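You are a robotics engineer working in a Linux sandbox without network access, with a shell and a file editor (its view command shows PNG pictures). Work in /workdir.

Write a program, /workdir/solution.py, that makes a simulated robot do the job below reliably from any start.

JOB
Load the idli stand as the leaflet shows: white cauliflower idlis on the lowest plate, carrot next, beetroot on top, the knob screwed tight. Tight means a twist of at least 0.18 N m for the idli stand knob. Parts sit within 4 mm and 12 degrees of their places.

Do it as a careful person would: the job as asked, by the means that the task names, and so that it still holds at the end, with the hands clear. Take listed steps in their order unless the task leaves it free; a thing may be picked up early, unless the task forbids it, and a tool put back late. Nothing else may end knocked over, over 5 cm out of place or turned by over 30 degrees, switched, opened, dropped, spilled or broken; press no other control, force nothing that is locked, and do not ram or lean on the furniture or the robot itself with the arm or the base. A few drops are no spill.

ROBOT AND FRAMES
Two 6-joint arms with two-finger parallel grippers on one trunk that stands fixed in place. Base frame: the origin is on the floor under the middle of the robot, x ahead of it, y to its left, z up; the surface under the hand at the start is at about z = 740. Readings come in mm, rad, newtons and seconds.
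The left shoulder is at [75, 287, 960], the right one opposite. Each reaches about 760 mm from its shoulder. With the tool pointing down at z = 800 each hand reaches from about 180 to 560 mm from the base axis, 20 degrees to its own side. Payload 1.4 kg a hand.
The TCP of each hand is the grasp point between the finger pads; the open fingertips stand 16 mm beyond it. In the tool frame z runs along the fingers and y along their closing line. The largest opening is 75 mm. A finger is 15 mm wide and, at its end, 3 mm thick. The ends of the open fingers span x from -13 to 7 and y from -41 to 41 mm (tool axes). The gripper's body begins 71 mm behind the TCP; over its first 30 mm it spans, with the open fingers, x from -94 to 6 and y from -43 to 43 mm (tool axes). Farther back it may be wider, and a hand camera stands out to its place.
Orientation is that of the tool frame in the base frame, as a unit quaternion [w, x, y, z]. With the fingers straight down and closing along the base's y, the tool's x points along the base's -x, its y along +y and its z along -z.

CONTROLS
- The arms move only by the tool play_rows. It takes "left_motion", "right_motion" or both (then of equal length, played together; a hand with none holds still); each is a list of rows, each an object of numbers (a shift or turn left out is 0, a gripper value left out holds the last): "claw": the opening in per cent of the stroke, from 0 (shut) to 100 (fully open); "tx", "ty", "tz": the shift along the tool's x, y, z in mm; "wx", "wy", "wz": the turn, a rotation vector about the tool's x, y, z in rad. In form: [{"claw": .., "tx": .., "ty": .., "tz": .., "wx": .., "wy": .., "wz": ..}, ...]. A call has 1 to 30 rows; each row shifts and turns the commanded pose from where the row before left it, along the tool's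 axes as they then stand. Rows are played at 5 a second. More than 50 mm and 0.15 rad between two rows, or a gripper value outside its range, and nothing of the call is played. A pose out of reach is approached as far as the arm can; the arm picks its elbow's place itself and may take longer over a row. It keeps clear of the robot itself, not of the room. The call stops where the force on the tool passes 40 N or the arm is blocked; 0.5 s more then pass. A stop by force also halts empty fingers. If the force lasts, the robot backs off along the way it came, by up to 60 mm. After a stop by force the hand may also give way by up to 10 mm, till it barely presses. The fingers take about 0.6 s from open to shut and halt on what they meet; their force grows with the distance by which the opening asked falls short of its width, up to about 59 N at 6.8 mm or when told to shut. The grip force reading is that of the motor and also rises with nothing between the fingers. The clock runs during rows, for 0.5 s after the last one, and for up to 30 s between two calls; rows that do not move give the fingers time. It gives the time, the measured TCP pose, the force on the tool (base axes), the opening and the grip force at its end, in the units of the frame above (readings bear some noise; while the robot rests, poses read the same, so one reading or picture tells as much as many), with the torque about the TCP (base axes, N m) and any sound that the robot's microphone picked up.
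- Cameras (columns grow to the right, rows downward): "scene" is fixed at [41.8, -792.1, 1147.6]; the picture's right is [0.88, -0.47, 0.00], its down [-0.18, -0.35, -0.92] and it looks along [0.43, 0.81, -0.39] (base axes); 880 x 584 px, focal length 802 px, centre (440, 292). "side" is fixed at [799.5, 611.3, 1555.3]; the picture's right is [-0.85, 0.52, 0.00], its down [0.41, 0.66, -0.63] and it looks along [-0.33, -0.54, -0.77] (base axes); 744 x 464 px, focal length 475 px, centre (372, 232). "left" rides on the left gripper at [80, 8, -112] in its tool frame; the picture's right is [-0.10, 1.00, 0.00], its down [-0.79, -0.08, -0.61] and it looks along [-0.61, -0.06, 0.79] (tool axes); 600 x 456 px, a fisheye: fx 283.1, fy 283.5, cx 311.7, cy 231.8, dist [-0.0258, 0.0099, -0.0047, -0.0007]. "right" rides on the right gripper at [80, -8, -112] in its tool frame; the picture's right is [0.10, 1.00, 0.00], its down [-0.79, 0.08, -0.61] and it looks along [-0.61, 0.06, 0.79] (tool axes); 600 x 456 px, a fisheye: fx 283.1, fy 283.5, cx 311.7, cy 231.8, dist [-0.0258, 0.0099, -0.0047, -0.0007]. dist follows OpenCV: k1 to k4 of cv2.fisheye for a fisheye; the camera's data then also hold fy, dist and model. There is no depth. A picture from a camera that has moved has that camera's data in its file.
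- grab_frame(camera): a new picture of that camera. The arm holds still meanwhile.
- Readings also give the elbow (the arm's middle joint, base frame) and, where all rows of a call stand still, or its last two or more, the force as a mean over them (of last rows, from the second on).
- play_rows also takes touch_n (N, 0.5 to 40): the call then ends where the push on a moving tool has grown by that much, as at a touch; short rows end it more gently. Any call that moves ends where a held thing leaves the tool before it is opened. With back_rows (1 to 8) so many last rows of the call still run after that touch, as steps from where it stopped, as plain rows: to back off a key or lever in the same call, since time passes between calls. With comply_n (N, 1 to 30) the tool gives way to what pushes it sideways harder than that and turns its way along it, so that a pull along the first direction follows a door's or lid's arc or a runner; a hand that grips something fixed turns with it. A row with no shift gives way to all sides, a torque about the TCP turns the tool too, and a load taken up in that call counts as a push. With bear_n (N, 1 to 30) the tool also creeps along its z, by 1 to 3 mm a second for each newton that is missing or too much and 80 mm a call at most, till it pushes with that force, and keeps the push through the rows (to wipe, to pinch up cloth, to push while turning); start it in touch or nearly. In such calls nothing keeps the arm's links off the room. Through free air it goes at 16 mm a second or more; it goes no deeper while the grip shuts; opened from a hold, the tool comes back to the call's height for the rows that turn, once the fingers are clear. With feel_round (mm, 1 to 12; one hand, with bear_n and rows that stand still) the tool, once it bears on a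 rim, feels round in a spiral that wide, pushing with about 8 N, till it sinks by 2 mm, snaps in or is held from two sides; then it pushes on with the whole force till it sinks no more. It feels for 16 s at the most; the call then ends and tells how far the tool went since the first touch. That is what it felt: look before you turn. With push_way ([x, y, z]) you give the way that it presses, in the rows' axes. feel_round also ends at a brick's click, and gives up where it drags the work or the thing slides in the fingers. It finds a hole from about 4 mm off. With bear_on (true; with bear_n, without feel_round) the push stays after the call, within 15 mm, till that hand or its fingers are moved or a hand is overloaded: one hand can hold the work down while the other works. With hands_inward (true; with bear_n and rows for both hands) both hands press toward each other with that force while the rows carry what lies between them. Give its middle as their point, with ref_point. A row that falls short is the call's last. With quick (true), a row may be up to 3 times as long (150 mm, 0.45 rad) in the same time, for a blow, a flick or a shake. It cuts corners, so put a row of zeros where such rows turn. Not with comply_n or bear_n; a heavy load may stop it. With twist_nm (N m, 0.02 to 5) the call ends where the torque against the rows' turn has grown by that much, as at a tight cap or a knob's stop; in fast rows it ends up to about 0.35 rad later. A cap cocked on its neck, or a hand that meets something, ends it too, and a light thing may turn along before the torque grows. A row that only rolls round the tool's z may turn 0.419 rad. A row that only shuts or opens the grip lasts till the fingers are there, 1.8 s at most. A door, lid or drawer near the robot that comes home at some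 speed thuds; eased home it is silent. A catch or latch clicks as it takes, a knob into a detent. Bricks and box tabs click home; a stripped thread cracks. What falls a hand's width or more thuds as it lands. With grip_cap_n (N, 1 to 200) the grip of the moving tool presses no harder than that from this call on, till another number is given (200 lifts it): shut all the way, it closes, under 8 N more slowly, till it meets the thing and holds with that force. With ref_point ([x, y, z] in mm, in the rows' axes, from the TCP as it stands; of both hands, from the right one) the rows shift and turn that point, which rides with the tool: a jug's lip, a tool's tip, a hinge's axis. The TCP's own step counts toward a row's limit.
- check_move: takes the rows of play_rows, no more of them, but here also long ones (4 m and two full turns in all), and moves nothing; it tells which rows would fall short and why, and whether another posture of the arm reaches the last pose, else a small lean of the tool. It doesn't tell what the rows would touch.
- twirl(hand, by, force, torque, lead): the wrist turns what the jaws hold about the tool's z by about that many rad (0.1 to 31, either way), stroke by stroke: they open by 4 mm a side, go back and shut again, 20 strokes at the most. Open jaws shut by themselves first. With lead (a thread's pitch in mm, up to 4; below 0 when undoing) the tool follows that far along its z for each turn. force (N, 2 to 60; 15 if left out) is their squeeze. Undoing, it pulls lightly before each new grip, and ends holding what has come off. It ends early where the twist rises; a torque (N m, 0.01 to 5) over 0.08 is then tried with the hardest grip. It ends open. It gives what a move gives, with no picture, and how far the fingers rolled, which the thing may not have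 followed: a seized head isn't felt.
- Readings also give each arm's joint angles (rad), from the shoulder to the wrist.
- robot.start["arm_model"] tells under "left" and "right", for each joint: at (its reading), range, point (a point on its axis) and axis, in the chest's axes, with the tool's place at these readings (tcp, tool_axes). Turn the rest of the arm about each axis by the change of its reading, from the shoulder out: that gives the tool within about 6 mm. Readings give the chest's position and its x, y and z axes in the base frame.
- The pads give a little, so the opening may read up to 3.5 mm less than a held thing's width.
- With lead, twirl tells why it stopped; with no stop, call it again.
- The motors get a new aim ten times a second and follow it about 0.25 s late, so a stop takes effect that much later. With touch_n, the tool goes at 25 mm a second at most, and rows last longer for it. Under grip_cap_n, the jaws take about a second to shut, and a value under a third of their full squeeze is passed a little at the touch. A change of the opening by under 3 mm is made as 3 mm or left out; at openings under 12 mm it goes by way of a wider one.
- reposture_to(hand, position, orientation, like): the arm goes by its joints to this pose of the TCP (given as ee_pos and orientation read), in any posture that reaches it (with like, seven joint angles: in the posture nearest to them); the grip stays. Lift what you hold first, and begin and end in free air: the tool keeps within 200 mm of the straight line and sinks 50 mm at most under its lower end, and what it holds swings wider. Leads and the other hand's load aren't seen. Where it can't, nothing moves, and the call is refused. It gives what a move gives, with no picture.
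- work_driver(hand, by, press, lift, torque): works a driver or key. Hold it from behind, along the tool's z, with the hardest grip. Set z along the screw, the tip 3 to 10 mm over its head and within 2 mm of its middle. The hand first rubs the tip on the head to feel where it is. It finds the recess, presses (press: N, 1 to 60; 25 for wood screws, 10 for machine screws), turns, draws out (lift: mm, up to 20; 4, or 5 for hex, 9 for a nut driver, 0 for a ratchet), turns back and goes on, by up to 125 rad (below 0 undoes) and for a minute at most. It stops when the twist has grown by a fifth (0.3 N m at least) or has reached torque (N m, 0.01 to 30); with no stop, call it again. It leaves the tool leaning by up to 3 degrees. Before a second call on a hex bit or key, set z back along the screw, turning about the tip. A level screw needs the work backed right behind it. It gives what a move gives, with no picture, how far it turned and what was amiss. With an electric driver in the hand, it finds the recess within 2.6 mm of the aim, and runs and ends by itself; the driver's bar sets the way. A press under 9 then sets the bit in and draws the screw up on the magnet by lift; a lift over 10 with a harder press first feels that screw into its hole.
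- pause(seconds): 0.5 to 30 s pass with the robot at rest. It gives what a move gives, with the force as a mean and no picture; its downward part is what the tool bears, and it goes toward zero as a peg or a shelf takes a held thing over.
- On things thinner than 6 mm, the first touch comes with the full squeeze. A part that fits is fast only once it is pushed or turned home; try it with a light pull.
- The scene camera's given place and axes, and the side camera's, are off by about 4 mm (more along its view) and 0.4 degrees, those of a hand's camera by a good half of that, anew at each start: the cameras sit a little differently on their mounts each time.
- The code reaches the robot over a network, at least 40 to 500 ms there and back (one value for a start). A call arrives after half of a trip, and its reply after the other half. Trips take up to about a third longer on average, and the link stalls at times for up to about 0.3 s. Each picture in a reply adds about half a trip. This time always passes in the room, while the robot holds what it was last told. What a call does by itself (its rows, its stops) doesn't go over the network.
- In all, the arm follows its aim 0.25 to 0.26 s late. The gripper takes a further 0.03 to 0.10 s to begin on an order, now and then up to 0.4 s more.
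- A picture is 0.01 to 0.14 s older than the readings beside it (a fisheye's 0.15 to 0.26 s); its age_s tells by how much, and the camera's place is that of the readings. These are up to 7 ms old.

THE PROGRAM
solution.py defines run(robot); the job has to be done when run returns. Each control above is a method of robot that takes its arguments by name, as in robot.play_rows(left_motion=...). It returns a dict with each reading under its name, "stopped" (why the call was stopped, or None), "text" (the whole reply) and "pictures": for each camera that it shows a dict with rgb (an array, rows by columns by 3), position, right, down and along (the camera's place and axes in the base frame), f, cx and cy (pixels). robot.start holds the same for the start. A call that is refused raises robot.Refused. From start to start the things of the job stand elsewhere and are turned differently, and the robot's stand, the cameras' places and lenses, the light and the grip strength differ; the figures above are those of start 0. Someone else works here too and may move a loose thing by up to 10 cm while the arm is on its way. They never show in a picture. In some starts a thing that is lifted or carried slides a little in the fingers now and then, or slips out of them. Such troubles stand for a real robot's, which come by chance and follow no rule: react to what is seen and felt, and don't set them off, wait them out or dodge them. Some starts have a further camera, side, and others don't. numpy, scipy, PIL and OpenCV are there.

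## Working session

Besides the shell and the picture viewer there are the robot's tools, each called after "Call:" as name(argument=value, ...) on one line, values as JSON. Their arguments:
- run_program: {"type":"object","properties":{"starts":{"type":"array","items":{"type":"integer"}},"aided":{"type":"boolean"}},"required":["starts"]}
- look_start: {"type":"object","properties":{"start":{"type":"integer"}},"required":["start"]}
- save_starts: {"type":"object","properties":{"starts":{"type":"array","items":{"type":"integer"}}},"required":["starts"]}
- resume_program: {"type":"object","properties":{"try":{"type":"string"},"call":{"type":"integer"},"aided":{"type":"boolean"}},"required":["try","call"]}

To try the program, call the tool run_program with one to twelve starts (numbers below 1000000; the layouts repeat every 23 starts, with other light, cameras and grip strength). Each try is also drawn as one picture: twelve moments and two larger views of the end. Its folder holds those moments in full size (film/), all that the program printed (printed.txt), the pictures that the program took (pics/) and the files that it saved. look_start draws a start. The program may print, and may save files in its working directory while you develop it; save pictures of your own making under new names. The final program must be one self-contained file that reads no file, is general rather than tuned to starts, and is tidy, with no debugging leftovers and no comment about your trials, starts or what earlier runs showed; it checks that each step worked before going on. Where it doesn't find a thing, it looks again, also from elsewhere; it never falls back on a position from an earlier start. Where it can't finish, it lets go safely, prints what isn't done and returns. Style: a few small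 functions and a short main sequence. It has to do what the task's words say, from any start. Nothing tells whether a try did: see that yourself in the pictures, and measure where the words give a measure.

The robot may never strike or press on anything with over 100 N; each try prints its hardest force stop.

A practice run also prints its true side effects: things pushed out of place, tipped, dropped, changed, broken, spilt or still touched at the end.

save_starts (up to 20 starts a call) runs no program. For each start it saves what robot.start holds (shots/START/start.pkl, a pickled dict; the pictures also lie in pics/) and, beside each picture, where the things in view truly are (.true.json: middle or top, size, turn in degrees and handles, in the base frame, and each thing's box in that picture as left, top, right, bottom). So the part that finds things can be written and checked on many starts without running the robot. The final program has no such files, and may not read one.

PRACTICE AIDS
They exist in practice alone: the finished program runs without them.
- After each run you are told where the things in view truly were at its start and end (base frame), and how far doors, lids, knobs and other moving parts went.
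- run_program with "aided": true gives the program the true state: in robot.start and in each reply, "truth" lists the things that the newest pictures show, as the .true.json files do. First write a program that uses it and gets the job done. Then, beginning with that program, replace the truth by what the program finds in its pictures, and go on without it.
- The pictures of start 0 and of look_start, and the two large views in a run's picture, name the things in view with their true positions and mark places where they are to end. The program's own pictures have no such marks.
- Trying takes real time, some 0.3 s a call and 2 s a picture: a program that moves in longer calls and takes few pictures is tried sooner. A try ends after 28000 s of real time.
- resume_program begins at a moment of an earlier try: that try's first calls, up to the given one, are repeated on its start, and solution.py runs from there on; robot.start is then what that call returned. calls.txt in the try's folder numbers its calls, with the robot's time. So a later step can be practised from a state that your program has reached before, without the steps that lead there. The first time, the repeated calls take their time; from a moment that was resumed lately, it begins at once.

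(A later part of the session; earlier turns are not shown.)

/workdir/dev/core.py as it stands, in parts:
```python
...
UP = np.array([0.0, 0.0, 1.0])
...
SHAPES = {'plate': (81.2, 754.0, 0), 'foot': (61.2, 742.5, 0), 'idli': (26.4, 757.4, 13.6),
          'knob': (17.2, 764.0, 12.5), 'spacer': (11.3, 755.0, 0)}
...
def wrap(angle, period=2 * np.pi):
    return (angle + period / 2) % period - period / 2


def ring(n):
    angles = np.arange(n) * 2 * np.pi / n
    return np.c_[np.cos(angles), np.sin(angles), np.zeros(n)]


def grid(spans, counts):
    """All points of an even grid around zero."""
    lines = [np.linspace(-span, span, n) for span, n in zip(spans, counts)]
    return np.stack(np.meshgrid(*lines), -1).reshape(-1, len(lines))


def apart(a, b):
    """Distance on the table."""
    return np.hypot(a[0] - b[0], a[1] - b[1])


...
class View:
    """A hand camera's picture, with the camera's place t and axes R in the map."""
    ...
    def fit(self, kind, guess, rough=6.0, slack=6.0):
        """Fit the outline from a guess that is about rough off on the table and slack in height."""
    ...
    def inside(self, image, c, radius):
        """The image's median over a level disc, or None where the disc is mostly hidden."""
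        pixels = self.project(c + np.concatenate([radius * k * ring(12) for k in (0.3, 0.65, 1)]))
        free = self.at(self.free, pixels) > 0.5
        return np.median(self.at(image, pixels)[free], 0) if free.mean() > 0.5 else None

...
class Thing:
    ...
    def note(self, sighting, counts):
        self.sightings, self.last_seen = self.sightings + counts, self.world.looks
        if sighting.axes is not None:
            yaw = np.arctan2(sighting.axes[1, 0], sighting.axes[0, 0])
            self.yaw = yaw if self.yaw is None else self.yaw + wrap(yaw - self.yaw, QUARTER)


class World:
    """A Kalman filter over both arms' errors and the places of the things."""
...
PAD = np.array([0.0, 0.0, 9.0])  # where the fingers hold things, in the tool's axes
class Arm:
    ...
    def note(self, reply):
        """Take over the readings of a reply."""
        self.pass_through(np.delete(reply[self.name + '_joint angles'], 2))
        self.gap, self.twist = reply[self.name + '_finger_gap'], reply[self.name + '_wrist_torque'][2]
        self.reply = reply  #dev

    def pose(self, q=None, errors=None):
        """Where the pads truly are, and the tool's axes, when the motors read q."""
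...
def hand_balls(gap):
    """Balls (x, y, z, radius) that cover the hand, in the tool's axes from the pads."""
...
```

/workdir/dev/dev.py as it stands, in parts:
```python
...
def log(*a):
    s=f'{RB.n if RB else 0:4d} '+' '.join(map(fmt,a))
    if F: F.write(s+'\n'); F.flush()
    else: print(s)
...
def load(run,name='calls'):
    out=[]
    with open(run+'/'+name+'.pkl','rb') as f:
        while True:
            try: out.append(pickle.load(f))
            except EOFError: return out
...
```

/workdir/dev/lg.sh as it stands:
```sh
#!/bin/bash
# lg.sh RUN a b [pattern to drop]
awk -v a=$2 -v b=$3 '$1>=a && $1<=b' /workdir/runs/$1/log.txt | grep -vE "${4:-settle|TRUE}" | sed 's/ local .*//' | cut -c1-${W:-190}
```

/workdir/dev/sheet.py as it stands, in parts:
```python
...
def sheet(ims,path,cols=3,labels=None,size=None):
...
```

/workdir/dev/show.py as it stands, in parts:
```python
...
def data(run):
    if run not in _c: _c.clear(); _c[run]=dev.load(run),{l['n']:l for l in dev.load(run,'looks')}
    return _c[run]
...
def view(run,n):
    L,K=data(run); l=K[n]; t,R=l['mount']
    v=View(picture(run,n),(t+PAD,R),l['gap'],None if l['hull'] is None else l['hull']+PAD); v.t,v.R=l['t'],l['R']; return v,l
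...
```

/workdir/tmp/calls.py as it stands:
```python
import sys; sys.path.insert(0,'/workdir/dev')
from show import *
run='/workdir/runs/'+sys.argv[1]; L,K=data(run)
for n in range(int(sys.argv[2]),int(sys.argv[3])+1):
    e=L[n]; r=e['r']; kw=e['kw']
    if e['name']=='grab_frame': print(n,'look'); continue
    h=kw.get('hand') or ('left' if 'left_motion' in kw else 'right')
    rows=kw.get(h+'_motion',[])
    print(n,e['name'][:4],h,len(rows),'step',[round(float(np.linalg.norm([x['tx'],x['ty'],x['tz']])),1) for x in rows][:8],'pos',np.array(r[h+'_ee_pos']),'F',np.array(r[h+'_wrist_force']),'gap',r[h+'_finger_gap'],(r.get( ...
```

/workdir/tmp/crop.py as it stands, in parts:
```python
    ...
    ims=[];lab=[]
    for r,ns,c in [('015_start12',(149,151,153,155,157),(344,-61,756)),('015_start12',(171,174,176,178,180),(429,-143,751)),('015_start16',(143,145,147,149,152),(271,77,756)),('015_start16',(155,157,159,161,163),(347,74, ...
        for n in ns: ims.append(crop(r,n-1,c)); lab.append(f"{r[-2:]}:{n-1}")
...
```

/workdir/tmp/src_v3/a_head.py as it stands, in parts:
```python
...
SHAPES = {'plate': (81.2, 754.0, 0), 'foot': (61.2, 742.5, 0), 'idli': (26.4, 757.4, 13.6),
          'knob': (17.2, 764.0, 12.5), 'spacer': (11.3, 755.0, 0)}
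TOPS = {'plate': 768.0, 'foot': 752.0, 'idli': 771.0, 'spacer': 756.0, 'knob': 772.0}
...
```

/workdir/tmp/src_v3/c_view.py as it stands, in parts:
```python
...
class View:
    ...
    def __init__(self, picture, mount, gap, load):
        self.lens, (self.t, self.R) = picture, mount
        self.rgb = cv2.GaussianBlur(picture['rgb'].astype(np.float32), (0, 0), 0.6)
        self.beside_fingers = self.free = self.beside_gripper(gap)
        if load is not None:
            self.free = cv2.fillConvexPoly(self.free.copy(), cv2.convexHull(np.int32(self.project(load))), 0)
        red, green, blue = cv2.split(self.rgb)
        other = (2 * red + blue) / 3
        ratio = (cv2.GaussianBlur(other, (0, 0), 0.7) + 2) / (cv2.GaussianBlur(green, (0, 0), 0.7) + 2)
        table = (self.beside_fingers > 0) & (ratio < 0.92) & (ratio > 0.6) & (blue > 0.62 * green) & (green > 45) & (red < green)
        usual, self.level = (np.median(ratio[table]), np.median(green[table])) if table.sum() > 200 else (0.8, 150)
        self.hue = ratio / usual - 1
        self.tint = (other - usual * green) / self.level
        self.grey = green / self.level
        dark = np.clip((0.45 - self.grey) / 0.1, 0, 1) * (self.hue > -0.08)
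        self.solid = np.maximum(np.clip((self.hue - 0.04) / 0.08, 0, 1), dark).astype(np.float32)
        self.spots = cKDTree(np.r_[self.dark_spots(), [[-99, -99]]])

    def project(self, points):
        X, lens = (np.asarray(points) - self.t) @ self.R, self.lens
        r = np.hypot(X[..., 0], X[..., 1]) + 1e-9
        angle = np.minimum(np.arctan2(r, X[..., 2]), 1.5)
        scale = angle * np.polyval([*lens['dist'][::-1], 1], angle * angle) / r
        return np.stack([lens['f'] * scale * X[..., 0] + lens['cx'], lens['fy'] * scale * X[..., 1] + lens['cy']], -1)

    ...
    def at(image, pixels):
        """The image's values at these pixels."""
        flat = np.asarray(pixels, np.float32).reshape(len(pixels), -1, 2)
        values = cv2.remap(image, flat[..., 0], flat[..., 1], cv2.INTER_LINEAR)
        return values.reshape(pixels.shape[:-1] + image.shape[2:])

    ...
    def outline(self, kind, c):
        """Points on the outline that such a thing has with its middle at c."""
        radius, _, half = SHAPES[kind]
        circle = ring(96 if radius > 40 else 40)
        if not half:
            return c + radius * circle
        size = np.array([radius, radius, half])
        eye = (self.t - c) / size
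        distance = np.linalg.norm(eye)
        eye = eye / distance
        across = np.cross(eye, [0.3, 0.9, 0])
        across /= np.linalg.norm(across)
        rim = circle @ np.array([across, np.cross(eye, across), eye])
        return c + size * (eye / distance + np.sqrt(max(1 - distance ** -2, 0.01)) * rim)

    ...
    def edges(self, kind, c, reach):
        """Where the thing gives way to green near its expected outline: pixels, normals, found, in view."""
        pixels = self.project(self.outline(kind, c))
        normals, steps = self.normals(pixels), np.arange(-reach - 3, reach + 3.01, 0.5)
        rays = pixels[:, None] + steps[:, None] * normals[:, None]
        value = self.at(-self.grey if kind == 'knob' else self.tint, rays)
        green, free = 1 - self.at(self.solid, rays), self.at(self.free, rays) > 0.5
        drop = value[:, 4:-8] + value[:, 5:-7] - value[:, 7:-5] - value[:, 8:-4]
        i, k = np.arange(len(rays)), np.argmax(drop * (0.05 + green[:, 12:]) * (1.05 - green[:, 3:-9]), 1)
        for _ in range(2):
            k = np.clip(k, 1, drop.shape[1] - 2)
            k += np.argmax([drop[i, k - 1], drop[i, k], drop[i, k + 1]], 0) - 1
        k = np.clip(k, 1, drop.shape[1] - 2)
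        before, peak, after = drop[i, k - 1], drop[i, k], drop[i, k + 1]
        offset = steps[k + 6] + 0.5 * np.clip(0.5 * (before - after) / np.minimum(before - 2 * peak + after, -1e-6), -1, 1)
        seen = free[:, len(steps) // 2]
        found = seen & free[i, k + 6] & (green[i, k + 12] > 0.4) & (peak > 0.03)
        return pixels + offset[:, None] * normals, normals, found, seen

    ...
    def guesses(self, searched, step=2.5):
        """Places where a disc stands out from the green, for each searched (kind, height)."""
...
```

View /workdir/tmp/a.png

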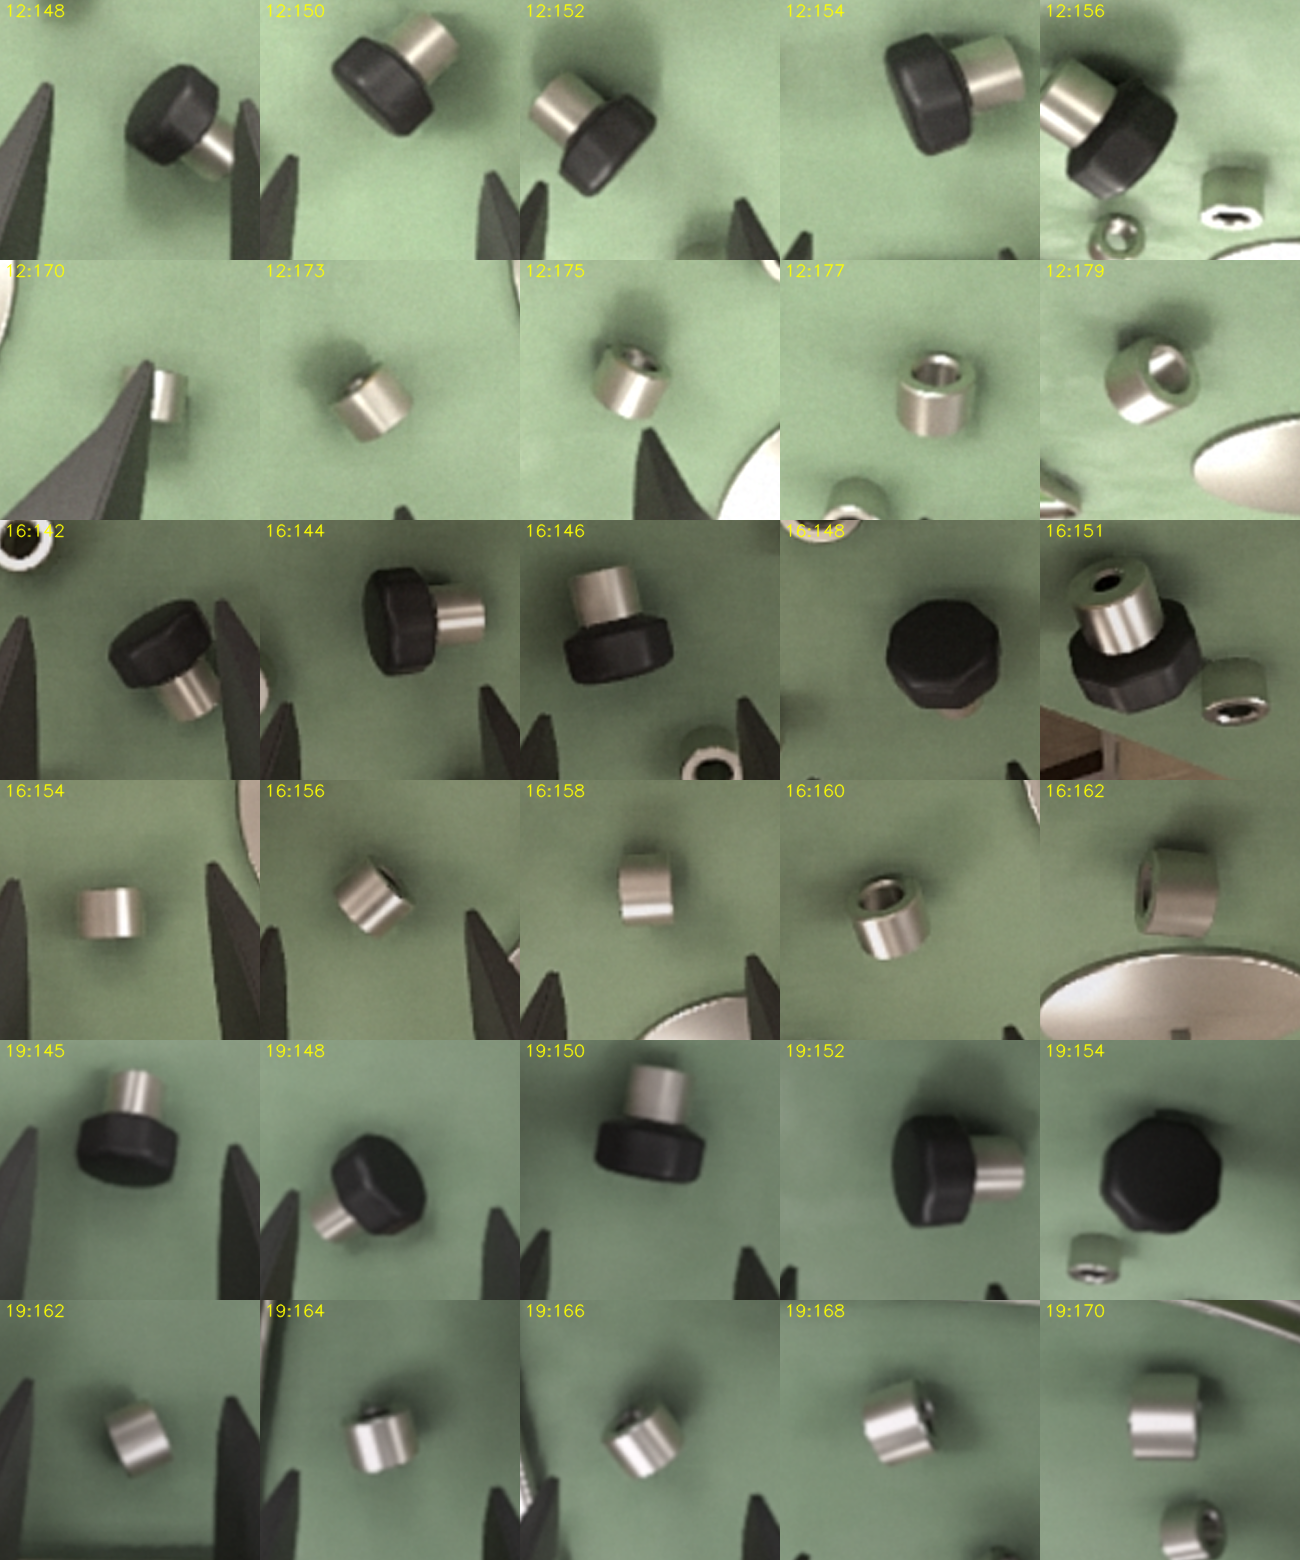

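```bash
cd /workdir; python3 tmp/calls.py 015_start12 58 70 | cut -c1-170; python3 tmp/calls.py 015_start12 107 117| cut -c1-170; dev/lg.sh 015_start12 54 118 'settle|TRUE|travel' ; python3 - <<'EOF'
import sys; sys.path.insert(0,'/workdir/dev')
from show import *
L,K=data('/workdir/runs/015_start12')
for n in range(105,120):
    t=L[n]['r'].get('truth')
    if t:
        t=t['things'] if isinstance(t,dict) else t
        print(n,L[n]['name'],[(x['centre'],x['tilt'],x['yaw']) for x in t if 'spacer' in x['name']][:1])
EOF
```

```text
58 play right 3 step [31.1, 27.4, 0.0] pos [ 309.4 -172.5  762.2] F [0.4 0.  2.7] gap 40.0 
59 play right 2 step [4.4, 0.0] pos [ 310.1 -171.6  763. ] F [-1.6  0.4  1.4] gap 40.0 
60 play right 1 step [0.0] pos [ 310.9 -171.3  763. ] F [ 0.5 -0.6  0.3] gap 21.8 
61 play right 3 step [34.0, 28.6, 0.0] pos [ 312.3 -170.2  818.7] F [ 0.3 -0.4 -1.8] gap 21.8 
62 look
63 play right 13 step [10.9, 9.4, 7.8, 6.0, 4.2, 2.5, 1.5, 2.6] pos [ 304.3 -158.8  815.2] F [-1.1 -2.  -1.1] gap 21.8 
64 play right 3 step [26.8, 22.7, 0.0] pos [ 309.6 -151.5  777.2] F [-0.1 -1.   5.5] gap 21.8 
65 play right 8 step [5.9, 7.4, 2.8, 2.8, 2.8, 2.8, 2.8, 0.0] pos [ 311.3 -151.9  775.8] F [ 2.   4.9 10.8] gap 21.8 
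66 play right 2 step [20.8, 0.0] pos [ 312.  -151.2  777.5] F [0.9 1.7 3.6] gap 21.8 
67 play right 1 step [0.0] pos [ 311.5 -151.8  777.9] F [0.1 0.5 4.7] gap 39.6 
68 play right 5 step [2.1, 25.8, 18.6, 16.8, 0.0] pos [ 312.4 -153.6  826.8] F [-0.4 -0.4 -1.4] gap 39.8 
69 look
70 play right 1 step [0.0] pos [ 312.5 -153.5  826.9] F [-1.6 -0.2 -1.9] gap 39.8 
107 play right 2 step [6.6, 0.0] pos [403.5 -49.2 759.8] F [-0.2 -0.8  1.2] gap 39.8 
108 play right 1 step [0.0] pos [403.8 -49.1 759.8] F [ 0.3 -0.6  1.9] gap 21.8 
109 play right 4 step [19.5, 19.5, 27.3, 0.0] pos [403.5 -49.3 814.3] F [-0.2 -0.2 -1.4] gap 21.8 
110 look
111 play right 18 step [21.6, 21.9, 11.9, 9.7, 7.5, 5.3, 3.2, 1.2] pos [411.5 -63.9 824.2] F [0.8 0.4 1.2] gap 21.8 
112 play right 3 step [22.2, 22.9, 0.0] pos [408.1 -63.1 778.4] F [-0.6 -0.5  1.6] gap 21.8 
113 play right 4 step [6.5, 5.4, 3.0, 0.0] pos [414.7 -62.8 777.9] F [-3.3 -1.3  5.2] gap 21.8 
114 play right 2 step [8.2, 0.0] pos [415.1 -62.5 778.3] F [-0.5 -0.3  0.8] gap 21.8 
115 play right 1 step [0.0] pos [415.1 -62.7 777.9] F [-1.6 -0.8  0.7] gap 39.8 
116 play right 5 step [0.0, 24.6, 17.6, 16.7, 0.0] pos [414.6 -63.6 826.6] F [-0.6  1.1 -1. ] gap 39.8 
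117 look
  58   look 20 right [ 305.5 -167.6  806.6] ss 19
  61  gripped spacer 21.80 [-0.2 -0.1 -0.7]
  63    held [ 1.7 -3.1 -1.7] 0.80
  63   look 21 right [ 308.3 -168.4  806. ] s 18
  70   look 22 right [ 315.  -162.6  821.6] iifsiisiiS 19
  70 LAID spacer [ 306.8 -167.9  755. ] 270.00 83.00
  70  grip spacer [ 400.2 -162.8  754.8] [right [130. -45. 130.] 0] 3.79
  73   look 23 right [ 398.5 -163.5  805. ] sss 19
  78  gripped spacer 22.00 [ 0.5  1.1 -1.3]
  80    held [-3.8  0.8  3.8] 0.81
  80   look 24 right [ 401.1 -162.   807.2] ss 18
  87   look 25 right [ 403.1 -159.8  819. ] iipfiiii 18
  87 LAID spacer [ 400.2 -162.8  755. ] 300.00 83.00
  87  grip spacer [ 299.7 -122.3  755.1] [left [120. -45. 120.] 0] 4.16
  92   look 26 left [ 301.5 -121.4  806.7] ss 18
  95  gripped spacer 21.60 [ 0.4 -0.5  1.5]
  97    held [-0.3 -2.2  0.3] 0.81
  97   look 27 left [ 300.  -122.2  805.5] s 17
 100  grip spacer [403.1 -61.  755.1] [right [140. -45. 140.] 0] 3.76
 105   look 28 right [401.7 -58.6 806.2] ssS 18
 109  gripped spacer 21.80 [0.3 0.1 1.2]
 111    held [ 1.2 -5.5 -1.1] 0.75
 111   look 29 right [402.5 -60.2 806.7] ss 17
 118   look 30 right [406.2 -59.4 811.6] fpspS 18
 118 LAID spacer [403.1 -61.  755. ] 90.00 83.00
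105 play_rows [([409.0, -57.0, 748.0], 0, -133.0)]
106 play_rows [([409.0, -57.0, 748.0], 0, -133.0)]
107 play_rows [([409.0, -57.0, 748.0], 0, -133.0)]
108 play_rows [([409.0, -57.0, 748.0], 0, -133.0)]
109 play_rows [([409.0, -56.0, 802.0], 1, -132.0)]
110 grab_frame [([409.0, -56.0, 802.0], 1, -132.0)]
111 play_rows [([409.0, -50.0, 810.0], 83, 180.0)]
112 play_rows [([406.0, -50.0, 764.0], 83, -180.0)]
113 play_rows [([413.0, -49.0, 764.0], 84, -180.0)]
114 play_rows [([413.0, -49.0, 764.0], 84, 180.0)]
115 play_rows [([415.0, -76.0, 748.0], 180, -175.0)]
116 play_rows [([415.0, -76.0, 748.0], 180, -175.0)]
117 grab_frame [([415.0, -76.0, 748.0], 180, -175.0)]
118 play_rows [([415.0, -76.0, 748.0], 180, -175.0)]
119 reposture_to [([415.0, -76.0, 748.0], 180, -175.0)]
```

```bash
cd /workdir; cat > tmp/laid.py <<'EOF'
import sys,re; sys.path.insert(0,'/workdir/dev')
from show import *
for s in (12,16,19):
    run=f'/workdir/runs/015_start{s}'; L,K=data(run)
    for line in open(run+'/log.txt'):
        if 'LAID' in line:
            n=int(line.split()[0])-1; l=K[n]
            W=World(); W.x[:54]=l['e']
            class R: start=dict(L[0]['r'])
            arm=Arm(R,l['arm'],W); out=[]
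            for k in (n-5,n-4,n-2):
                arm.note(L[k]['r']); p,Rr=arm.pose(); out.append((round(p[2],1),L[k]['r'][l['arm']+'_wrist_force'][2]))
            b=hand_balls(21); c=p+b[:,:3]@Rr.T
            print(s,line.strip(),out,'lowest',round((c[:,2]-b[:,3]).min(),1),'lean',round(np.degrees(np.arcsin(Rr[2,0])),1))
EOF
python3 tmp/laid.py
```

```text
12 53 LAID knob [344.  -61.5 759. ] 210.00 83.00 [(np.float64(767.6), 0.1), (np.float64(761.9), 0.8), (np.float64(760.9), 0.1)] lowest 752.2 lean 37.6
12 70 LAID spacer [ 306.8 -167.9  755. ] 270.00 83.00 [(np.float64(771.7), 5.5), (np.float64(770.6), 10.8), (np.float64(772.6), 4.7)] lowest 763.7 lean 37.8
12 87 LAID spacer [ 400.2 -162.8  755. ] 300.00 83.00 [(np.float64(770.3), 4.9), (np.float64(769.1), 11.8), (np.float64(770.5), 3.8)] lowest 761.5 lean 38.1
12 118 LAID spacer [403.1 -61.  755. ] 90.00 83.00 [(np.float64(763.7), 1.6), (np.float64(763.6), 5.2), (np.float64(763.5), 0.7)] lowest 754.0 lean 38.3
16 53 LAID knob [270.8  76.9 759. ] 80.00 83.00 [(np.float64(768.0), -0.2), (np.float64(759.9), 0.7), (np.float64(759.1), 0.0)] lowest 750.5 lean 37.9
16 67 LAID spacer [344.1  75.4 755. ] 70.00 83.00 [(np.float64(766.4), 1.2), (np.float64(758.0), 2.5), (np.float64(757.8), 1.2)] lowest 749.2 lean 37.9
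16 84 LAID spacer [290.8 190.7 755. ] 130.00 83.00 [(np.float64(768.2), 1.4), (np.float64(767.8), 6.9), (np.float64(767.2), 1.1)] lowest 757.3 lean 38.5
16 102 LAID spacer [243.3   5.7 755. ] 240.00 83.00 [(np.float64(770.3), 7.0), (np.float64(771.7), 16.3), (np.float64(774.9), 1.2)] lowest 761.1 lean 40.7
19 51 LAID knob [ 581.3 -250.7  759. ] 80.00 83.00 [(np.float64(765.6), 1.5), (np.float64(758.7), -0.1), (np.float64(758.2), 0.8)] lowest 749.4 lean 38.1
19 68 LAID spacer [ 610.3 -128.8  755. ] 80.00 83.00 [(np.float64(774.5), 3.7), (np.float64(772.8), 10.3), (np.float64(773.9), 1.1)] lowest 765.1 lean 38.1
19 84 LAID spacer [322.9 -78.5 755. ] 30.00 75.00 [(np.float64(766.1), 0.9), (np.float64(757.6), 1.0), (np.float64(757.7), 1.2)] lowest 749.0 lean 30.0
19 101 LAID spacer [555.5 -61.3 755. ] 90.00 75.00 [(np.float64(763.4), 0.0), (np.float64(752.6), 1.3), (np.float64(752.8), 1.0)] lowest 744.2 lean 30.3
19 117 LAID spacer [283.1 -11.1 755. ] 240.00 83.00 [(np.float64(766.2), 0.5), (np.float64(756.3), 0.7), (np.float64(756.3), 0.8)] lowest 747.7 lean 38.0
```

```bash
cd /workdir; cat > tmp/knobset.py <<'EOF'
import sys,glob,pickle; sys.path.insert(0,'/workdir/dev')
from show import *
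out=[]
for run in sorted(glob.glob('/workdir/runs/01[34]_start*')):
    L,K=data(run); k=0
    for n,l in K.items():
        if n>=len(L): continue
        kn=[t for t in l['things'] if t[1]=='knob' and t[4]>0]
        if not kn: continue
        c=kn[0][2]; close=apart(c,l['pose'][0])<15 and l['hull'] is None
        if not close and (apart(c,l['t'])>2.2*(l['t'][2]-c[2]) or n%5): continue
        v,_=view(run,n)
        if v.inside(v.grey,c,17) is None: continue
        out.append(dict(run=run.split('/')[-1],n=n,close=close,c=c,l=l,seen=kn[0][3],pic=L[n]['r']['pictures'][l['arm']]))
pickle.dump(out,open('tmp/knobset.pkl','wb')); print(len(out),sum(o['close'] for o in out))
EOF
python3 tmp/knobset.py; ls -la tmp/knobset.pkl
```

```text
323 86
-rw-r--r-- 1 agent agent 130769933 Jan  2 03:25 tmp/knobset.pkl
```

```bash
cd /workdir; cp -r src tmp/src_v3b; cat > tmp/t_knob.py <<'EOF'
import sys,pickle; sys.path.insert(0,'/workdir/dev')
from show import *
import core
S=pickle.load(open('tmp/knobset.pkl','rb'))
def mk(o):
    l=o['l']; p=dict(o['pic']); p['rgb']=cv2.imdecode(p['rgb'],1); t,R=l['mount']
    v=View(p,(t+PAD,R),l['gap'],None if l['hull'] is None else l['hull']+PAD); v.t,v.R=l['t'],l['R']; return v
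old_outline=View.outline
def outline(self,kind,c):
    radius,_,half=SHAPES[kind]; circle=ring(40)
    facing=circle@(c-self.t)+radius
    return c+radius*circle+half*np.outer(np.tanh(6*facing/np.linalg.norm(c-self.t)),UP)
res={}
for o in S:
    v=mk(o); solid=v.solid.copy()
    for name,(new,dark,shape) in dict(old=(0,0,(17.2,764,12.5)),dark=(0,.9,(17.2,764,12.5)),cyl=(1,.9,(16.8,765,6)),cyl2=(1,.9,(16.4,765,6.5)),cyl3=(1,1.0,(16.4,765,6)),cyl4=(1,.8,(16.4,765,6))).items():
        SHAPES['knob']=shape; View.outline=outline if new else old_outline
        v.solid=solid*np.clip((dark-v.grey)/.2,0,1) if dark else solid
        s=v.fit('knob',np.r_[o['c'][:2],shape[1]],5.4,5)
        res.setdefault(name,[]).append([s.quality,s.seen,*(s.c-np.r_[o['c'][:2],shape[1]]),(s.c-np.r_[o['c'][:2],shape[1]])@(s.c-v.t)/np.linalg.norm(s.c-v.t)] if s else [0,0,np.nan,np.nan,np.nan,np.nan])
close=np.array([o['close'] for o in S])
np.set_printoptions(precision=2)
for k,r in res.items():
    r=np.array(r)
    for nm,m in (('close',close),('far',~close)):
        g=m&(r[:,0]>.7); print(k,nm,m.sum(),'q>.7',g.sum(),'q>.8',(m&(r[:,0]>.8)).sum(),'q>.9',(m&(r[:,0]>.9)).sum(),'med',np.median(r[g,2:],0),'mad',np.median(abs(r[g,2:]-np.median(r[g,2:],0)),0))
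r=np.array(res['cyl2']); print([(o['run'][2]+':'+o['run'][9:],o['n'],round(float(q),2)) for o,q in zip(S,r[:,0]) if o['close'] and q<.8])
EOF
python3 tmp/t_knob.py
```

```text
old close 86 q>.7 58 q>.8 54 q>.9 4 med [-0.28  0.1   1.43 -1.41] mad [0.54 0.6  1.2  1.65]
old far 237 q>.7 201 q>.8 188 q>.9 161 med [-0.06  0.16  0.68 -0.73] mad [0.78 0.53 1.04 1.62]
dark close 86 q>.7 67 q>.8 55 q>.9 4 med [-0.28  0.05  1.25 -1.36] mad [0.55 0.6  1.   1.43]
dark far 237 q>.7 210 q>.8 196 q>.9 165 med [-0.02  0.14  0.67 -0.72] mad [0.77 0.51 1.03 1.62]
cyl close 86 q>.7 71 q>.8 67 q>.9 58 med [ 1.09 -0.81 -4.8   5.81] mad [0.44 1.79 0.79 0.68]
cyl far 237 q>.7 211 q>.8 201 q>.9 182 med [ 2.66 -0.03 -4.77  6.48] mad [1.97 1.82 0.9  1.32]
cyl2 close 86 q>.7 69 q>.8 66 q>.9 57 med [ 0.56 -0.27 -3.42  4.13] mad [0.46 1.07 0.67 0.93]
cyl2 far 237 q>.7 210 q>.8 200 q>.9 181 med [ 2.36  0.01 -4.13  5.9 ] mad [1.91 1.48 1.08 2.13]
cyl3 close 86 q>.7 68 q>.8 65 q>.9 58 med [ 0.21 -0.18 -2.07  2.33] mad [0.25 0.61 0.69 0.7 ]
cyl3 far 237 q>.7 207 q>.8 199 q>.9 180 med [ 1.2   0.08 -2.61  3.49] mad [1.14 0.92 0.83 1.3 ]
cyl4 close 86 q>.7 71 q>.8 68 q>.9 60 med [ 0.18 -0.16 -2.03  2.24] mad [0.28 0.58 0.71 0.76]
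cyl4 far 237 q>.7 211 q>.8 202 q>.9 185 med [ 1.16  0.06 -2.61  3.47] mad [1.17 0.9  0.86 1.35]
[('4:14', 525, 0.78), ('4:18', 478, 0.7), ('4:18', 492, 0.68), ('4:18', 510, 0.0), ('4:18', 519, 0.4), ('4:18', 523, 0.38), ('4:18', 526, 0.0), ('4:18', 530, 0.0), ('4:18', 551, 0.47), ('4:18', 555, 0.47), ('4:18', 572, 0.35), ('4:18', 576, 0.42), ('4:18', 593, 0.42), ('4:18', 597, 0.3), ('4:18', 614, 0.38), ('4:18', 618, 0.5), ('4:18', 621, 0.53), ('4:18', 625, 0.42)]
```

```bash
cd /workdir; python3 - <<'EOF'
import re
def sub(f,a,b):
    s=open(f).read(); assert s.count(a)==1,(f,a,s.count(a)); open(f,'w').write(s.replace(a,b))
sub('src/a_head.py',"'knob': (17.2, 764.0, 12.5)","'knob': (16.2, 765.0, 6.0)")
sub('src/c_view.py',"""        if not half:
            return c + radius * circle
""","""        if kind != 'idli':  # a drum: its lower rim where the wall shows, else its upper one
            hidden = np.tanh(6 * (circle @ (c - self.t) + radius) / np.linalg.norm(c - self.t))
            return c + radius * circle + half * np.outer(hidden, UP)
""")
sub('src/c_view.py',"""        self.spots = cKDTree""","""        self.black = self.solid * np.clip((0.8 - self.grey) / 0.2, 0, 1)
        self.spots = cKDTree""")
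sub('src/c_view.py',"""        value = self.at(-self.grey if kind == 'knob' else self.tint, rays)
        green, free = 1 - self.at(self.solid, rays), self.at(self.free, rays) > 0.5
""","""        value, thing = (-self.grey, self.black) if kind == 'knob' else (self.tint, self.solid)
        value, ground, free = self.at(value, rays), 1 - self.at(thing, rays), self.at(self.free, rays) > 0.5
""")
sub('src/c_view.py',"(0.05 + green[:, 12:]) * (1.05 - green[:, 3:-9])","(0.05 + ground[:, 12:]) * (1.05 - ground[:, 3:-9])")
sub('src/c_view.py',"(green[i, k + 12] > 0.4)","(ground[i, k + 12] > 0.4)")
sub('src/c_view.py',"gives way to green near","gives way to the ground near")
EOF
python3 dev/build.py
cat > tmp/t_lie.py <<'EOF'
import sys,pickle,glob; sys.path.insert(0,'/workdir/dev')
from show import *
def patch(v,guess):
    cells=np.r_[guess[:2],759]+grid([32,32,0],(65,65,1)).reshape(65,65,3)
    px=v.project(cells); return cells,px
rows=[];lab=[]
for run in ['015_start12','015_start16','015_start19']:
    r='/workdir/runs/'+run; L,K=data(r)
    for n in [n for n in K if n>120]:
        v,l=view(r,n)
        for kind,g in v.guesses([('knob',765.),('spacer',755.)]):
            if apart(g,v.t)>.7*(v.t[2]-g[2]) or kind=='knob' and 0: continue
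            if any(apart(g,t[2])<SHAPES[t[1]][0] and t[3] for t in l['things']): continue
            if v.inside(v.grey,g,10) is None: continue
            if any(apart(g,x[1])<25 and x[0]==(run,n) for x in rows): continue
            cells,px=patch(v,g)
            im=np.hstack([v.at(v.rgb,px),np.dstack([v.at(v.black,px),v.at(v.solid,px),v.at(v.free,px)*.4])*255])
            rows.append(((run,n),g,im)); lab.append(f'{run[-2:]}:{n} {kind[0]} {int(v.t[2]-759)} {apart(g,v.t)/(v.t[2]-759):.1f}')
print(len(rows))
sheet([x[2] for x in rows][:96],'/workdir/tmp/a.png',8,lab,(220,110))
EOF
python3 tmp/t_lie.py
```

```text
331
```

View /workdir/tmp/a.png

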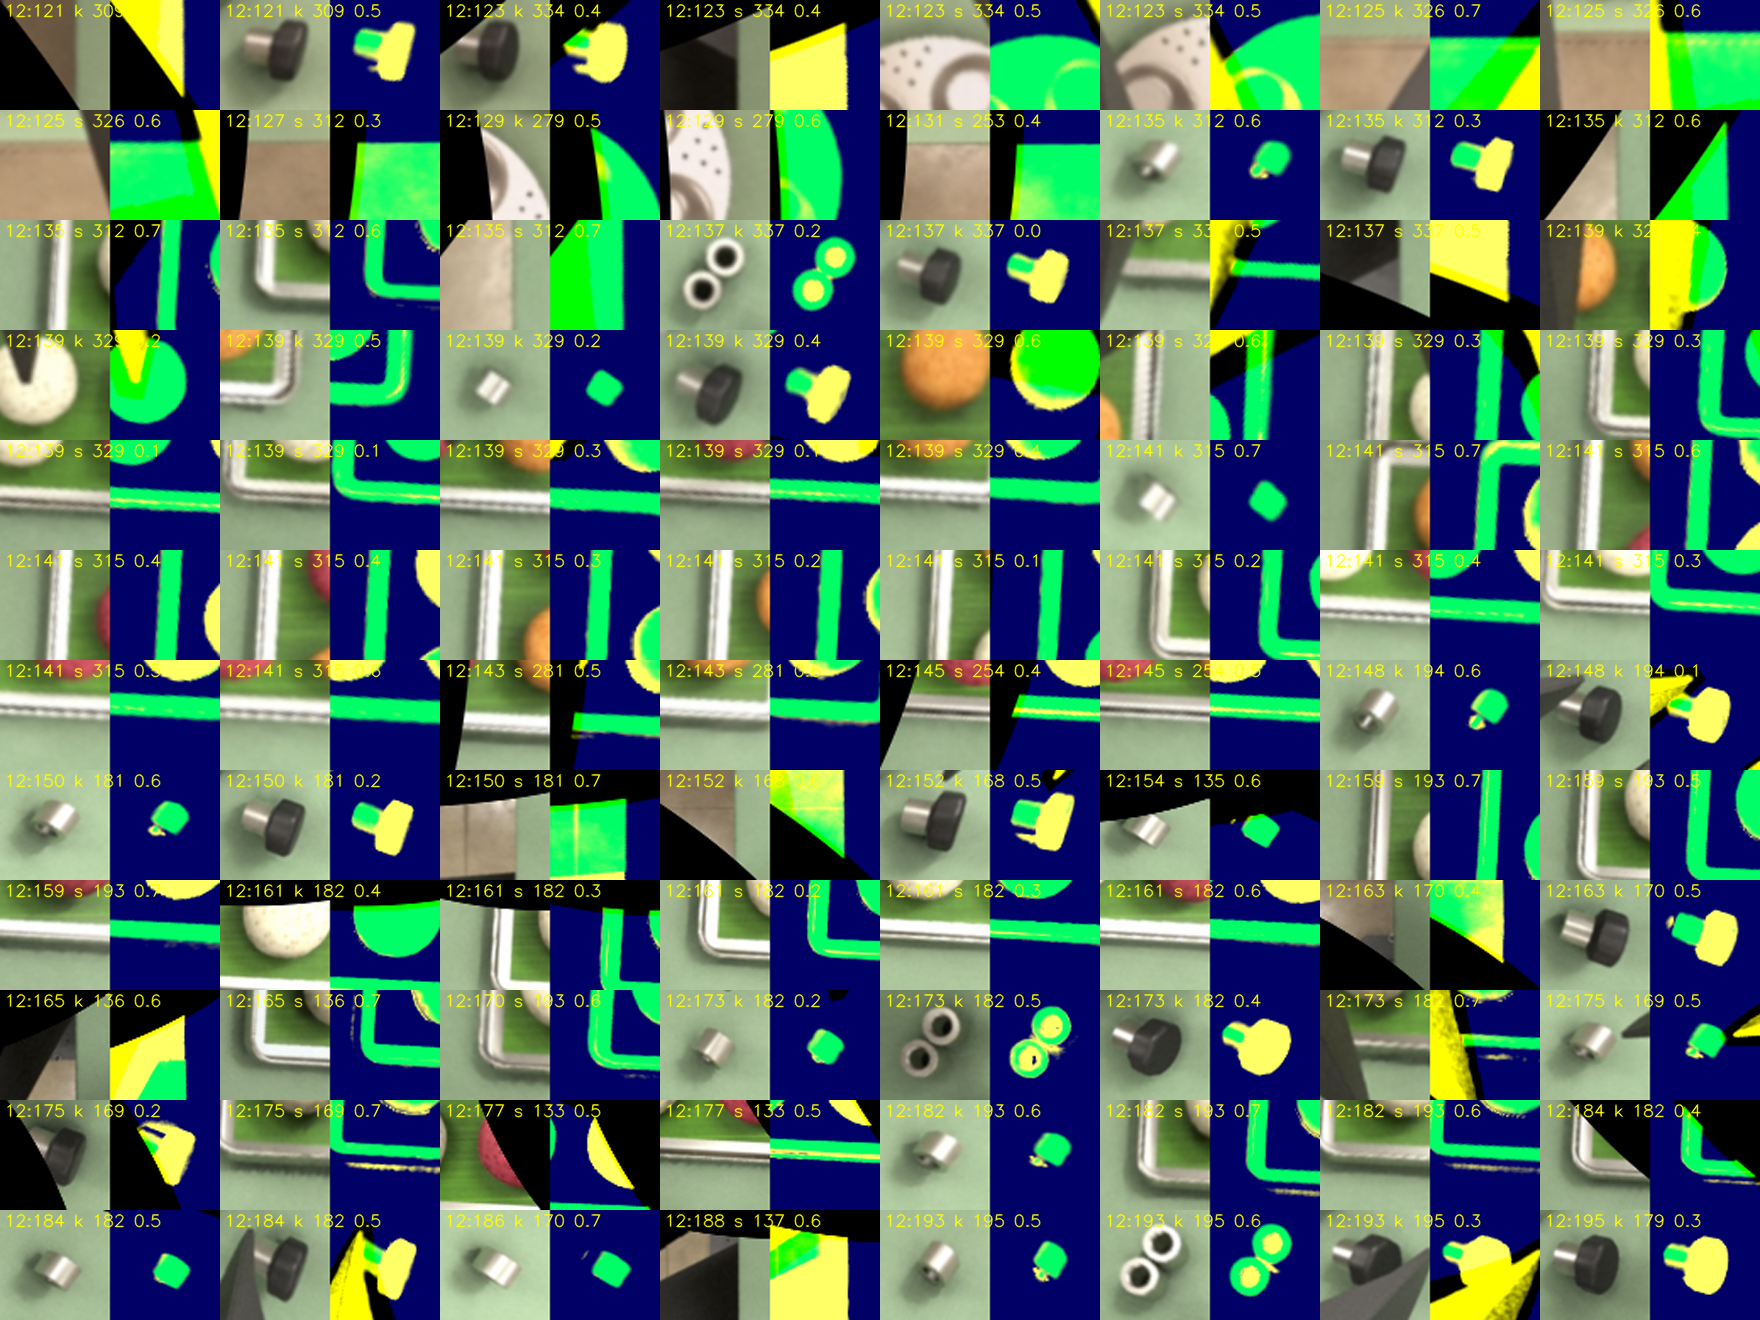

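```bash
cd /workdir; cat > tmp/t_lie2.py <<'EOF'
import sys,pickle,glob; sys.path.insert(0,'/workdir/dev')
from show import *
def blob(mask,width):
    disc=cv2.getStructuringElement(cv2.MORPH_ELLIPSE,(width,width))
    labels=ndimage.label(np.pad(cv2.morphologyEx(np.uint8(mask),cv2.MORPH_OPEN,disc),1,constant_values=1))[0][1:-1,1:-1]
    return labels==2+np.bincount(labels.ravel(),minlength=3)[2:].argmax()
def lying(self,guess):
    if apart(guess,self.t)>.65*(self.t[2]-guess[2]): return None
    cells=np.r_[guess[:2],759]+grid([36,36,0],(73,73,1)).reshape(73,73,3)
    solid,black,grey,free=(self.at(m,self.project(cells)) for m in(self.solid,self.black,self.grey,self.free))
    head,steel=blob((black>.5)|(free<.5),13),blob((solid-black>.5)|(free<.5),7)
    if not 50<steel.sum()<420: return None
    if head.sum()>300:
        d=cells[head].mean(0)-cells[steel].mean(0)
        return 'knob',cells[head].mean(0),np.arctan2(d[1],d[0]),head.sum(),steel.sum(),np.linalg.norm(d)
    dy,dx=np.gradient(grey); inner=ndimage.binary_erosion(steel,iterations=3)
    z=((dx+1j*dy)[inner]**2); 
    if inner.sum()<10: return None
    return 'spacer',cells[steel].mean(0),np.angle(z.sum())/2+QUARTER,head.sum(),steel.sum(),abs(z.sum())/abs(z).sum()
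if __name__=='__main__':
  for run in sys.argv[1:]:
    r='/workdir/runs/'+run; L,K=data(r); out=[]
    for n in K:
        if n>=len(L): continue
        v,l=view(r,n); got=[]
        for kind,g in v.guesses([('knob',765.),('spacer',755.)]):
            if any(apart(g,t[2])<SHAPES[t[1]][0] and t[3] for t in l['things']): continue
            if any(apart(g,x)<25 for x in got): continue
            s=lying(v,g)
            if s and not any(apart(s[1],x)<10 for x in got): got.append(s[1]); out.append((n,*s,v.t[2]-759,apart(g,v.t)/(v.t[2]-759)))
    print('==',run,len(K),'looks',len(out),'found')
    groups=[]
    for o in out:
        for g in groups:
            if apart(g[0][2],o[2])<14 and g[0][1]==o[1]: g.append(o); break
        else: groups.append([o])
    for g in groups:
        c=np.array([o[2][:2] for o in g]); per=np.pi if g[0][1]=='spacer' else 2*np.pi; a=np.array([o[3] for o in g]); m=np.angle(np.exp(1j*a*2*np.pi/per).sum())*per/2/np.pi
        print(g[0][1],len(g),'n',[o[0] for o in g][:6],'at',np.median(c,0),'maxdev',abs(c-np.median(c,0)).max(0),'dir',round(m/DEG),np.int32(wrap(a-m,per)/DEG)[:14],'head',min(o[4] for o in g),max(o[4] for o in g),'steel',min(o[5] for o in g),max(o[5] for o in g),'d %.2f %.2f'%(min(o[6] for o in g),max(o[6] for o in g)))
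EOF
python3 tmp/t_lie2.py 015_start12 015_start16 015_start19 014_start16 014_start18
```

```text
== 015_start12 67 looks 24 found
spacer 1 n [26] at [ 399.5 -239.7] maxdev [0. 0.] dir 2 [0] head 0 0 steel 328 328 d 0.99 0.99
knob 8 n [52, 121, 135, 137, 150, 152] at [338.4 -74.6] maxdev [ 6.4 11. ] dir 22 [16  0 -5  0  2 -4 -3 -3] head 484 705 steel 67 175 d 16.87 19.07
spacer 9 n [135, 139, 148, 150, 173, 182] at [ 422.8 -146.9] maxdev [1.8 1.3] dir -53 [ 0  0 -1  0  0  0  0  1  0] head 0 0 steel 239 286 d 0.89 1.00
spacer 1 n [137] at [ 307.  -130.2] maxdev [0. 0.] dir 35 [0] head 121 121 steel 76 76 d 0.97 0.97
knob 4 n [139, 163, 173, 199] at [339.8 -75.8] maxdev [1.2 1. ] dir 22 [ 0 -4  0  5] head 580 771 steel 68 244 d 16.85 19.64
spacer 1 n [139] at [ 371.5 -241.9] maxdev [0. 0.] dir -1 [0] head 0 0 steel 96 96 d 1.00 1.00
== 015_start16 61 looks 28 found
spacer 1 n [34] at [ 289.4 -419.3] maxdev [0. 0.] dir -89 [0] head 0 0 steel 157 157 d 1.00 1.00
spacer 1 n [36] at [ 336.8 -397.8] maxdev [0. 0.] dir 20 [0] head 0 0 steel 349 349 d 0.49 0.49
spacer 1 n [36] at [ 301.8 -397.7] maxdev [0. 0.] dir 5 [0] head 0 0 steel 379 379 d 0.13 0.13
knob 9 n [52, 115, 117, 127, 144, 146] at [263.8  84.3] maxdev [5.4 1.1] dir -115 [ 5 -2 -1  1  0 -1 -1 -1  1] head 526 848 steel 133 254 d 17.46 21.26
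spacer 12 n [66, 113, 115, 117, 127, 129] at [340.   75.9] maxdev [2.  0.9] dir 67 [ 2  0  0  0  1  1 -1  0 -1  0  0  0] head 0 0 steel 269 319 d 0.84 1.00
spacer 4 n [66, 154, 167, 174] at [272.5 101.5] maxdev [4.1 1.6] dir 63 [ 2 -4  4 -2] head 0 0 steel 141 198 d 0.96 0.99
== 015_start19 63 looks 32 found
spacer 1 n [24] at [ 301.7 -132.3] maxdev [0. 0.] dir 2 [0] head 0 0 steel 143 143 d 1.00 1.00
knob 5 n [50, 136, 145, 148, 150] at [ 580.5 -243.3] maxdev [3.1 1.7] dir -108 [ 2 -2  1 -2  1] head 538 723 steel 136 221 d 17.68 19.72
spacer 9 n [83, 116, 118, 132, 134, 136] at [325.5 -83.5] maxdev [1.2 2.6] dir 29 [ 2 -1 -2  0 -2  0  1  0  1] head 0 0 steel 218 320 d 0.89 0.99
spacer 4 n [100, 157, 173, 176] at [556.9 -59.2] maxdev [1.2 1. ] dir -87 [ 2 -1  1 -2] head 0 0 steel 256 284 d 0.95 0.99
spacer 11 n [116, 118, 120, 132, 134, 162] at [284.4 -13.8] maxdev [1.8 1.4] dir 59 [-1 -1  0  0  0  0 -1  0  6 -1 -1] head 0 0 steel 186 259 d 0.93 1.00
spacer 1 n [148] at [ 515.9 -283.8] maxdev [0. 0.] dir -86 [0] head 0 0 steel 261 261 d 0.95 0.95
spacer 1 n [176] at [ 505.3 -128.8] maxdev [0. 0.] dir -17 [0] head 0 0 steel 238 238 d 0.47 0.47
== 014_start16 481 looks 91 found
spacer 9 n [34, 102, 108, 579, 869, 875] at [ 360.2 -512.4] maxdev [9.5 7. ] dir -88 [  8   3  -1  71 -10  -6  14  -7 -17] head 0 0 steel 103 257 d 0.06 0.92
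spacer 5 n [34, 102, 991, 1047, 1167] at [ 357.2 -424.4] maxdev [6.9 3.7] dir -88 [-15  -1  22  -4   0] head 0 0 steel 90 198 d 0.56 0.91
spacer 3 n [36, 481, 999] at [ 343.5 -394.3] maxdev [6.2 3.5] dir 7 [ 26 -53   4] head 0 0 steel 246 410 d 0.08 0.23
spacer 9 n [36, 583, 743, 799, 991, 1047] at [ 310.5 -395.1] maxdev [8.1 2.6] dir -5 [ 19 -23  18   4  37 -18  31 -46 -56] head 0 0 steel 350 392 d 0.05 0.25
knob 15 n [66, 68, 72, 76, 78, 126] at [253.7 101.7] maxdev [1.8 5. ] dir -179 [  3   1   1   0 -11   1   2   3  -1   0   1  -9   0   2] head 498 934 steel 169 221 d 16.81 19.82
spacer 12 n [104, 204, 585, 747, 801, 871] at [ 324.4 -587.8] maxdev [9.7 1.9] dir -49 [  7   8  -5   5   1   0  -8  -1   7  -1 -12  -1] head 0 0 steel 116 148 d 0.69 0.94
spacer 3 n [106, 1047, 1117] at [ 296.5 -421.2] maxdev [8.3 3.3] dir -88 [ -2  13 -10] head 0 0 steel 85 211 d 0.53 0.99
spacer 2 n [108, 202] at [ 608.6 -564. ] maxdev [0.2 1.3] dir -56 [-2  2] head 0 0 steel 122 172 d 0.98 0.99
spacer 3 n [192, 204, 913] at [ 289.9 -515.9] maxdev [7.8 2.1] dir -87 [-1  3 -1] head 0 0 steel 123 198 d 0.82 0.95
spacer 1 n [429] at [415.7 -44.3] maxdev [0. 0.] dir -8 [0] head 0 0 steel 177 177 d 0.99 0.99
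spacer 1 n [433] at [400.6 -42.3] maxdev [0. 0.] dir -3 [0] head 0 0 steel 256 256 d 0.97 0.97
spacer 4 n [540, 609, 1089, 1197] at [338.1 -32.5] maxdev [6.9 0.3] dir -5 [ 2  0  0 -1] head 0 0 steel 103 173 d 0.94 0.99
spacer 10 n [567, 763, 779, 887, 903, 1011] at [317.3  55.3] maxdev [1.5 1.2] dir 14 [ 2 -3 -3  4 -2 -3  0  3  0  3] head 0 0 steel 337 384 d 0.60 0.71
spacer 4 n [581, 751, 1169, 1247] at [ 364.3 -520.2] maxdev [0.4 4.8] dir -83 [ 31 -10  -5  -9] head 0 0 steel 194 243 d 0.41 0.89
spacer 2 n [581, 875] at [ 568.2 -509.2] maxdev [3.4 1.8] dir -27 [-2  2] head 0 0 steel 108 152 d 0.94 0.98
knob 1 n [585] at [ 287.8 -600.6] maxdev [0. 0.] dir -42 [0] head 495 495 steel 153 153 d 16.19 16.19
spacer 2 n [617, 1207] at [371.4  70.3] maxdev [1.1 1.8] dir 38 [ 9 -9] head 0 0 steel 81 84 d 0.97 0.97
spacer 2 n [867, 923] at [ 300.3 -447.4] maxdev [0.2 1. ] dir -21 [-7  7] head 147 194 steel 109 139 d 0.62 0.68
spacer 2 n [1123, 1247] at [ 624.1 -560.3] maxdev [1.1 0.6] dir -58 [0 0] head 0 0 steel 169 199 d 0.96 0.96
spacer 1 n [1173] at [ 276.4 -589.2] maxdev [0. 0.] dir 60 [0] head 0 0 steel 140 140 d 0.55 0.55
== 014_start18 171 looks 29 found
spacer 1 n [36] at [ 368.8 -452.8] maxdev [0. 0.] dir 15 [0] head 0 0 steel 224 224 d 0.59 0.59
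spacer 1 n [36] at [ 343.3 -482.9] maxdev [0. 0.] dir -80 [0] head 0 0 steel 138 138 d 0.90 0.90
spacer 1 n [321] at [ 396.6 -452.4] maxdev [0. 0.] dir 90 [0] head 0 0 steel 225 225 d 0.46 0.46
spacer 1 n [420] at [ 582.5 -168.7] maxdev [0. 0.] dir 86 [0] head 0 0 steel 173 173 d 0.96 0.96
spacer 1 n [422] at [331.8   8.7] maxdev [0. 0.] dir 2 [0] head 0 0 steel 368 368 d 0.49 0.49
spacer 1 n [422] at [369.9  19.7] maxdev [0. 0.] dir 63 [0] head 0 0 steel 108 108 d 0.78 0.78
knob 18 n [519, 523, 530, 532, 536, 555] at [471.  165.4] maxdev [6.1 1.7] dir 93 [-4 -5  0 10 -4  0  9 -5 -4 -3 11 -5 -5 -3] head 361 765 steel 54 228 d 17.11 21.06
spacer 3 n [597, 621, 625] at [376.   81.2] maxdev [ 2.5 11.7] dir -52 [-18  28  -6] head 0 0 steel 72 344 d 0.45 0.92
spacer 1 n [625] at [374.6  95.6] maxdev [0. 0.] dir -23 [0] head 0 0 steel 129 129 d 0.78 0.78
spacer 1 n [625] at [291.7 125.6] maxdev [0. 0.] dir -25 [0] head 0 0 steel 209 209 d 0.48 0.48
```

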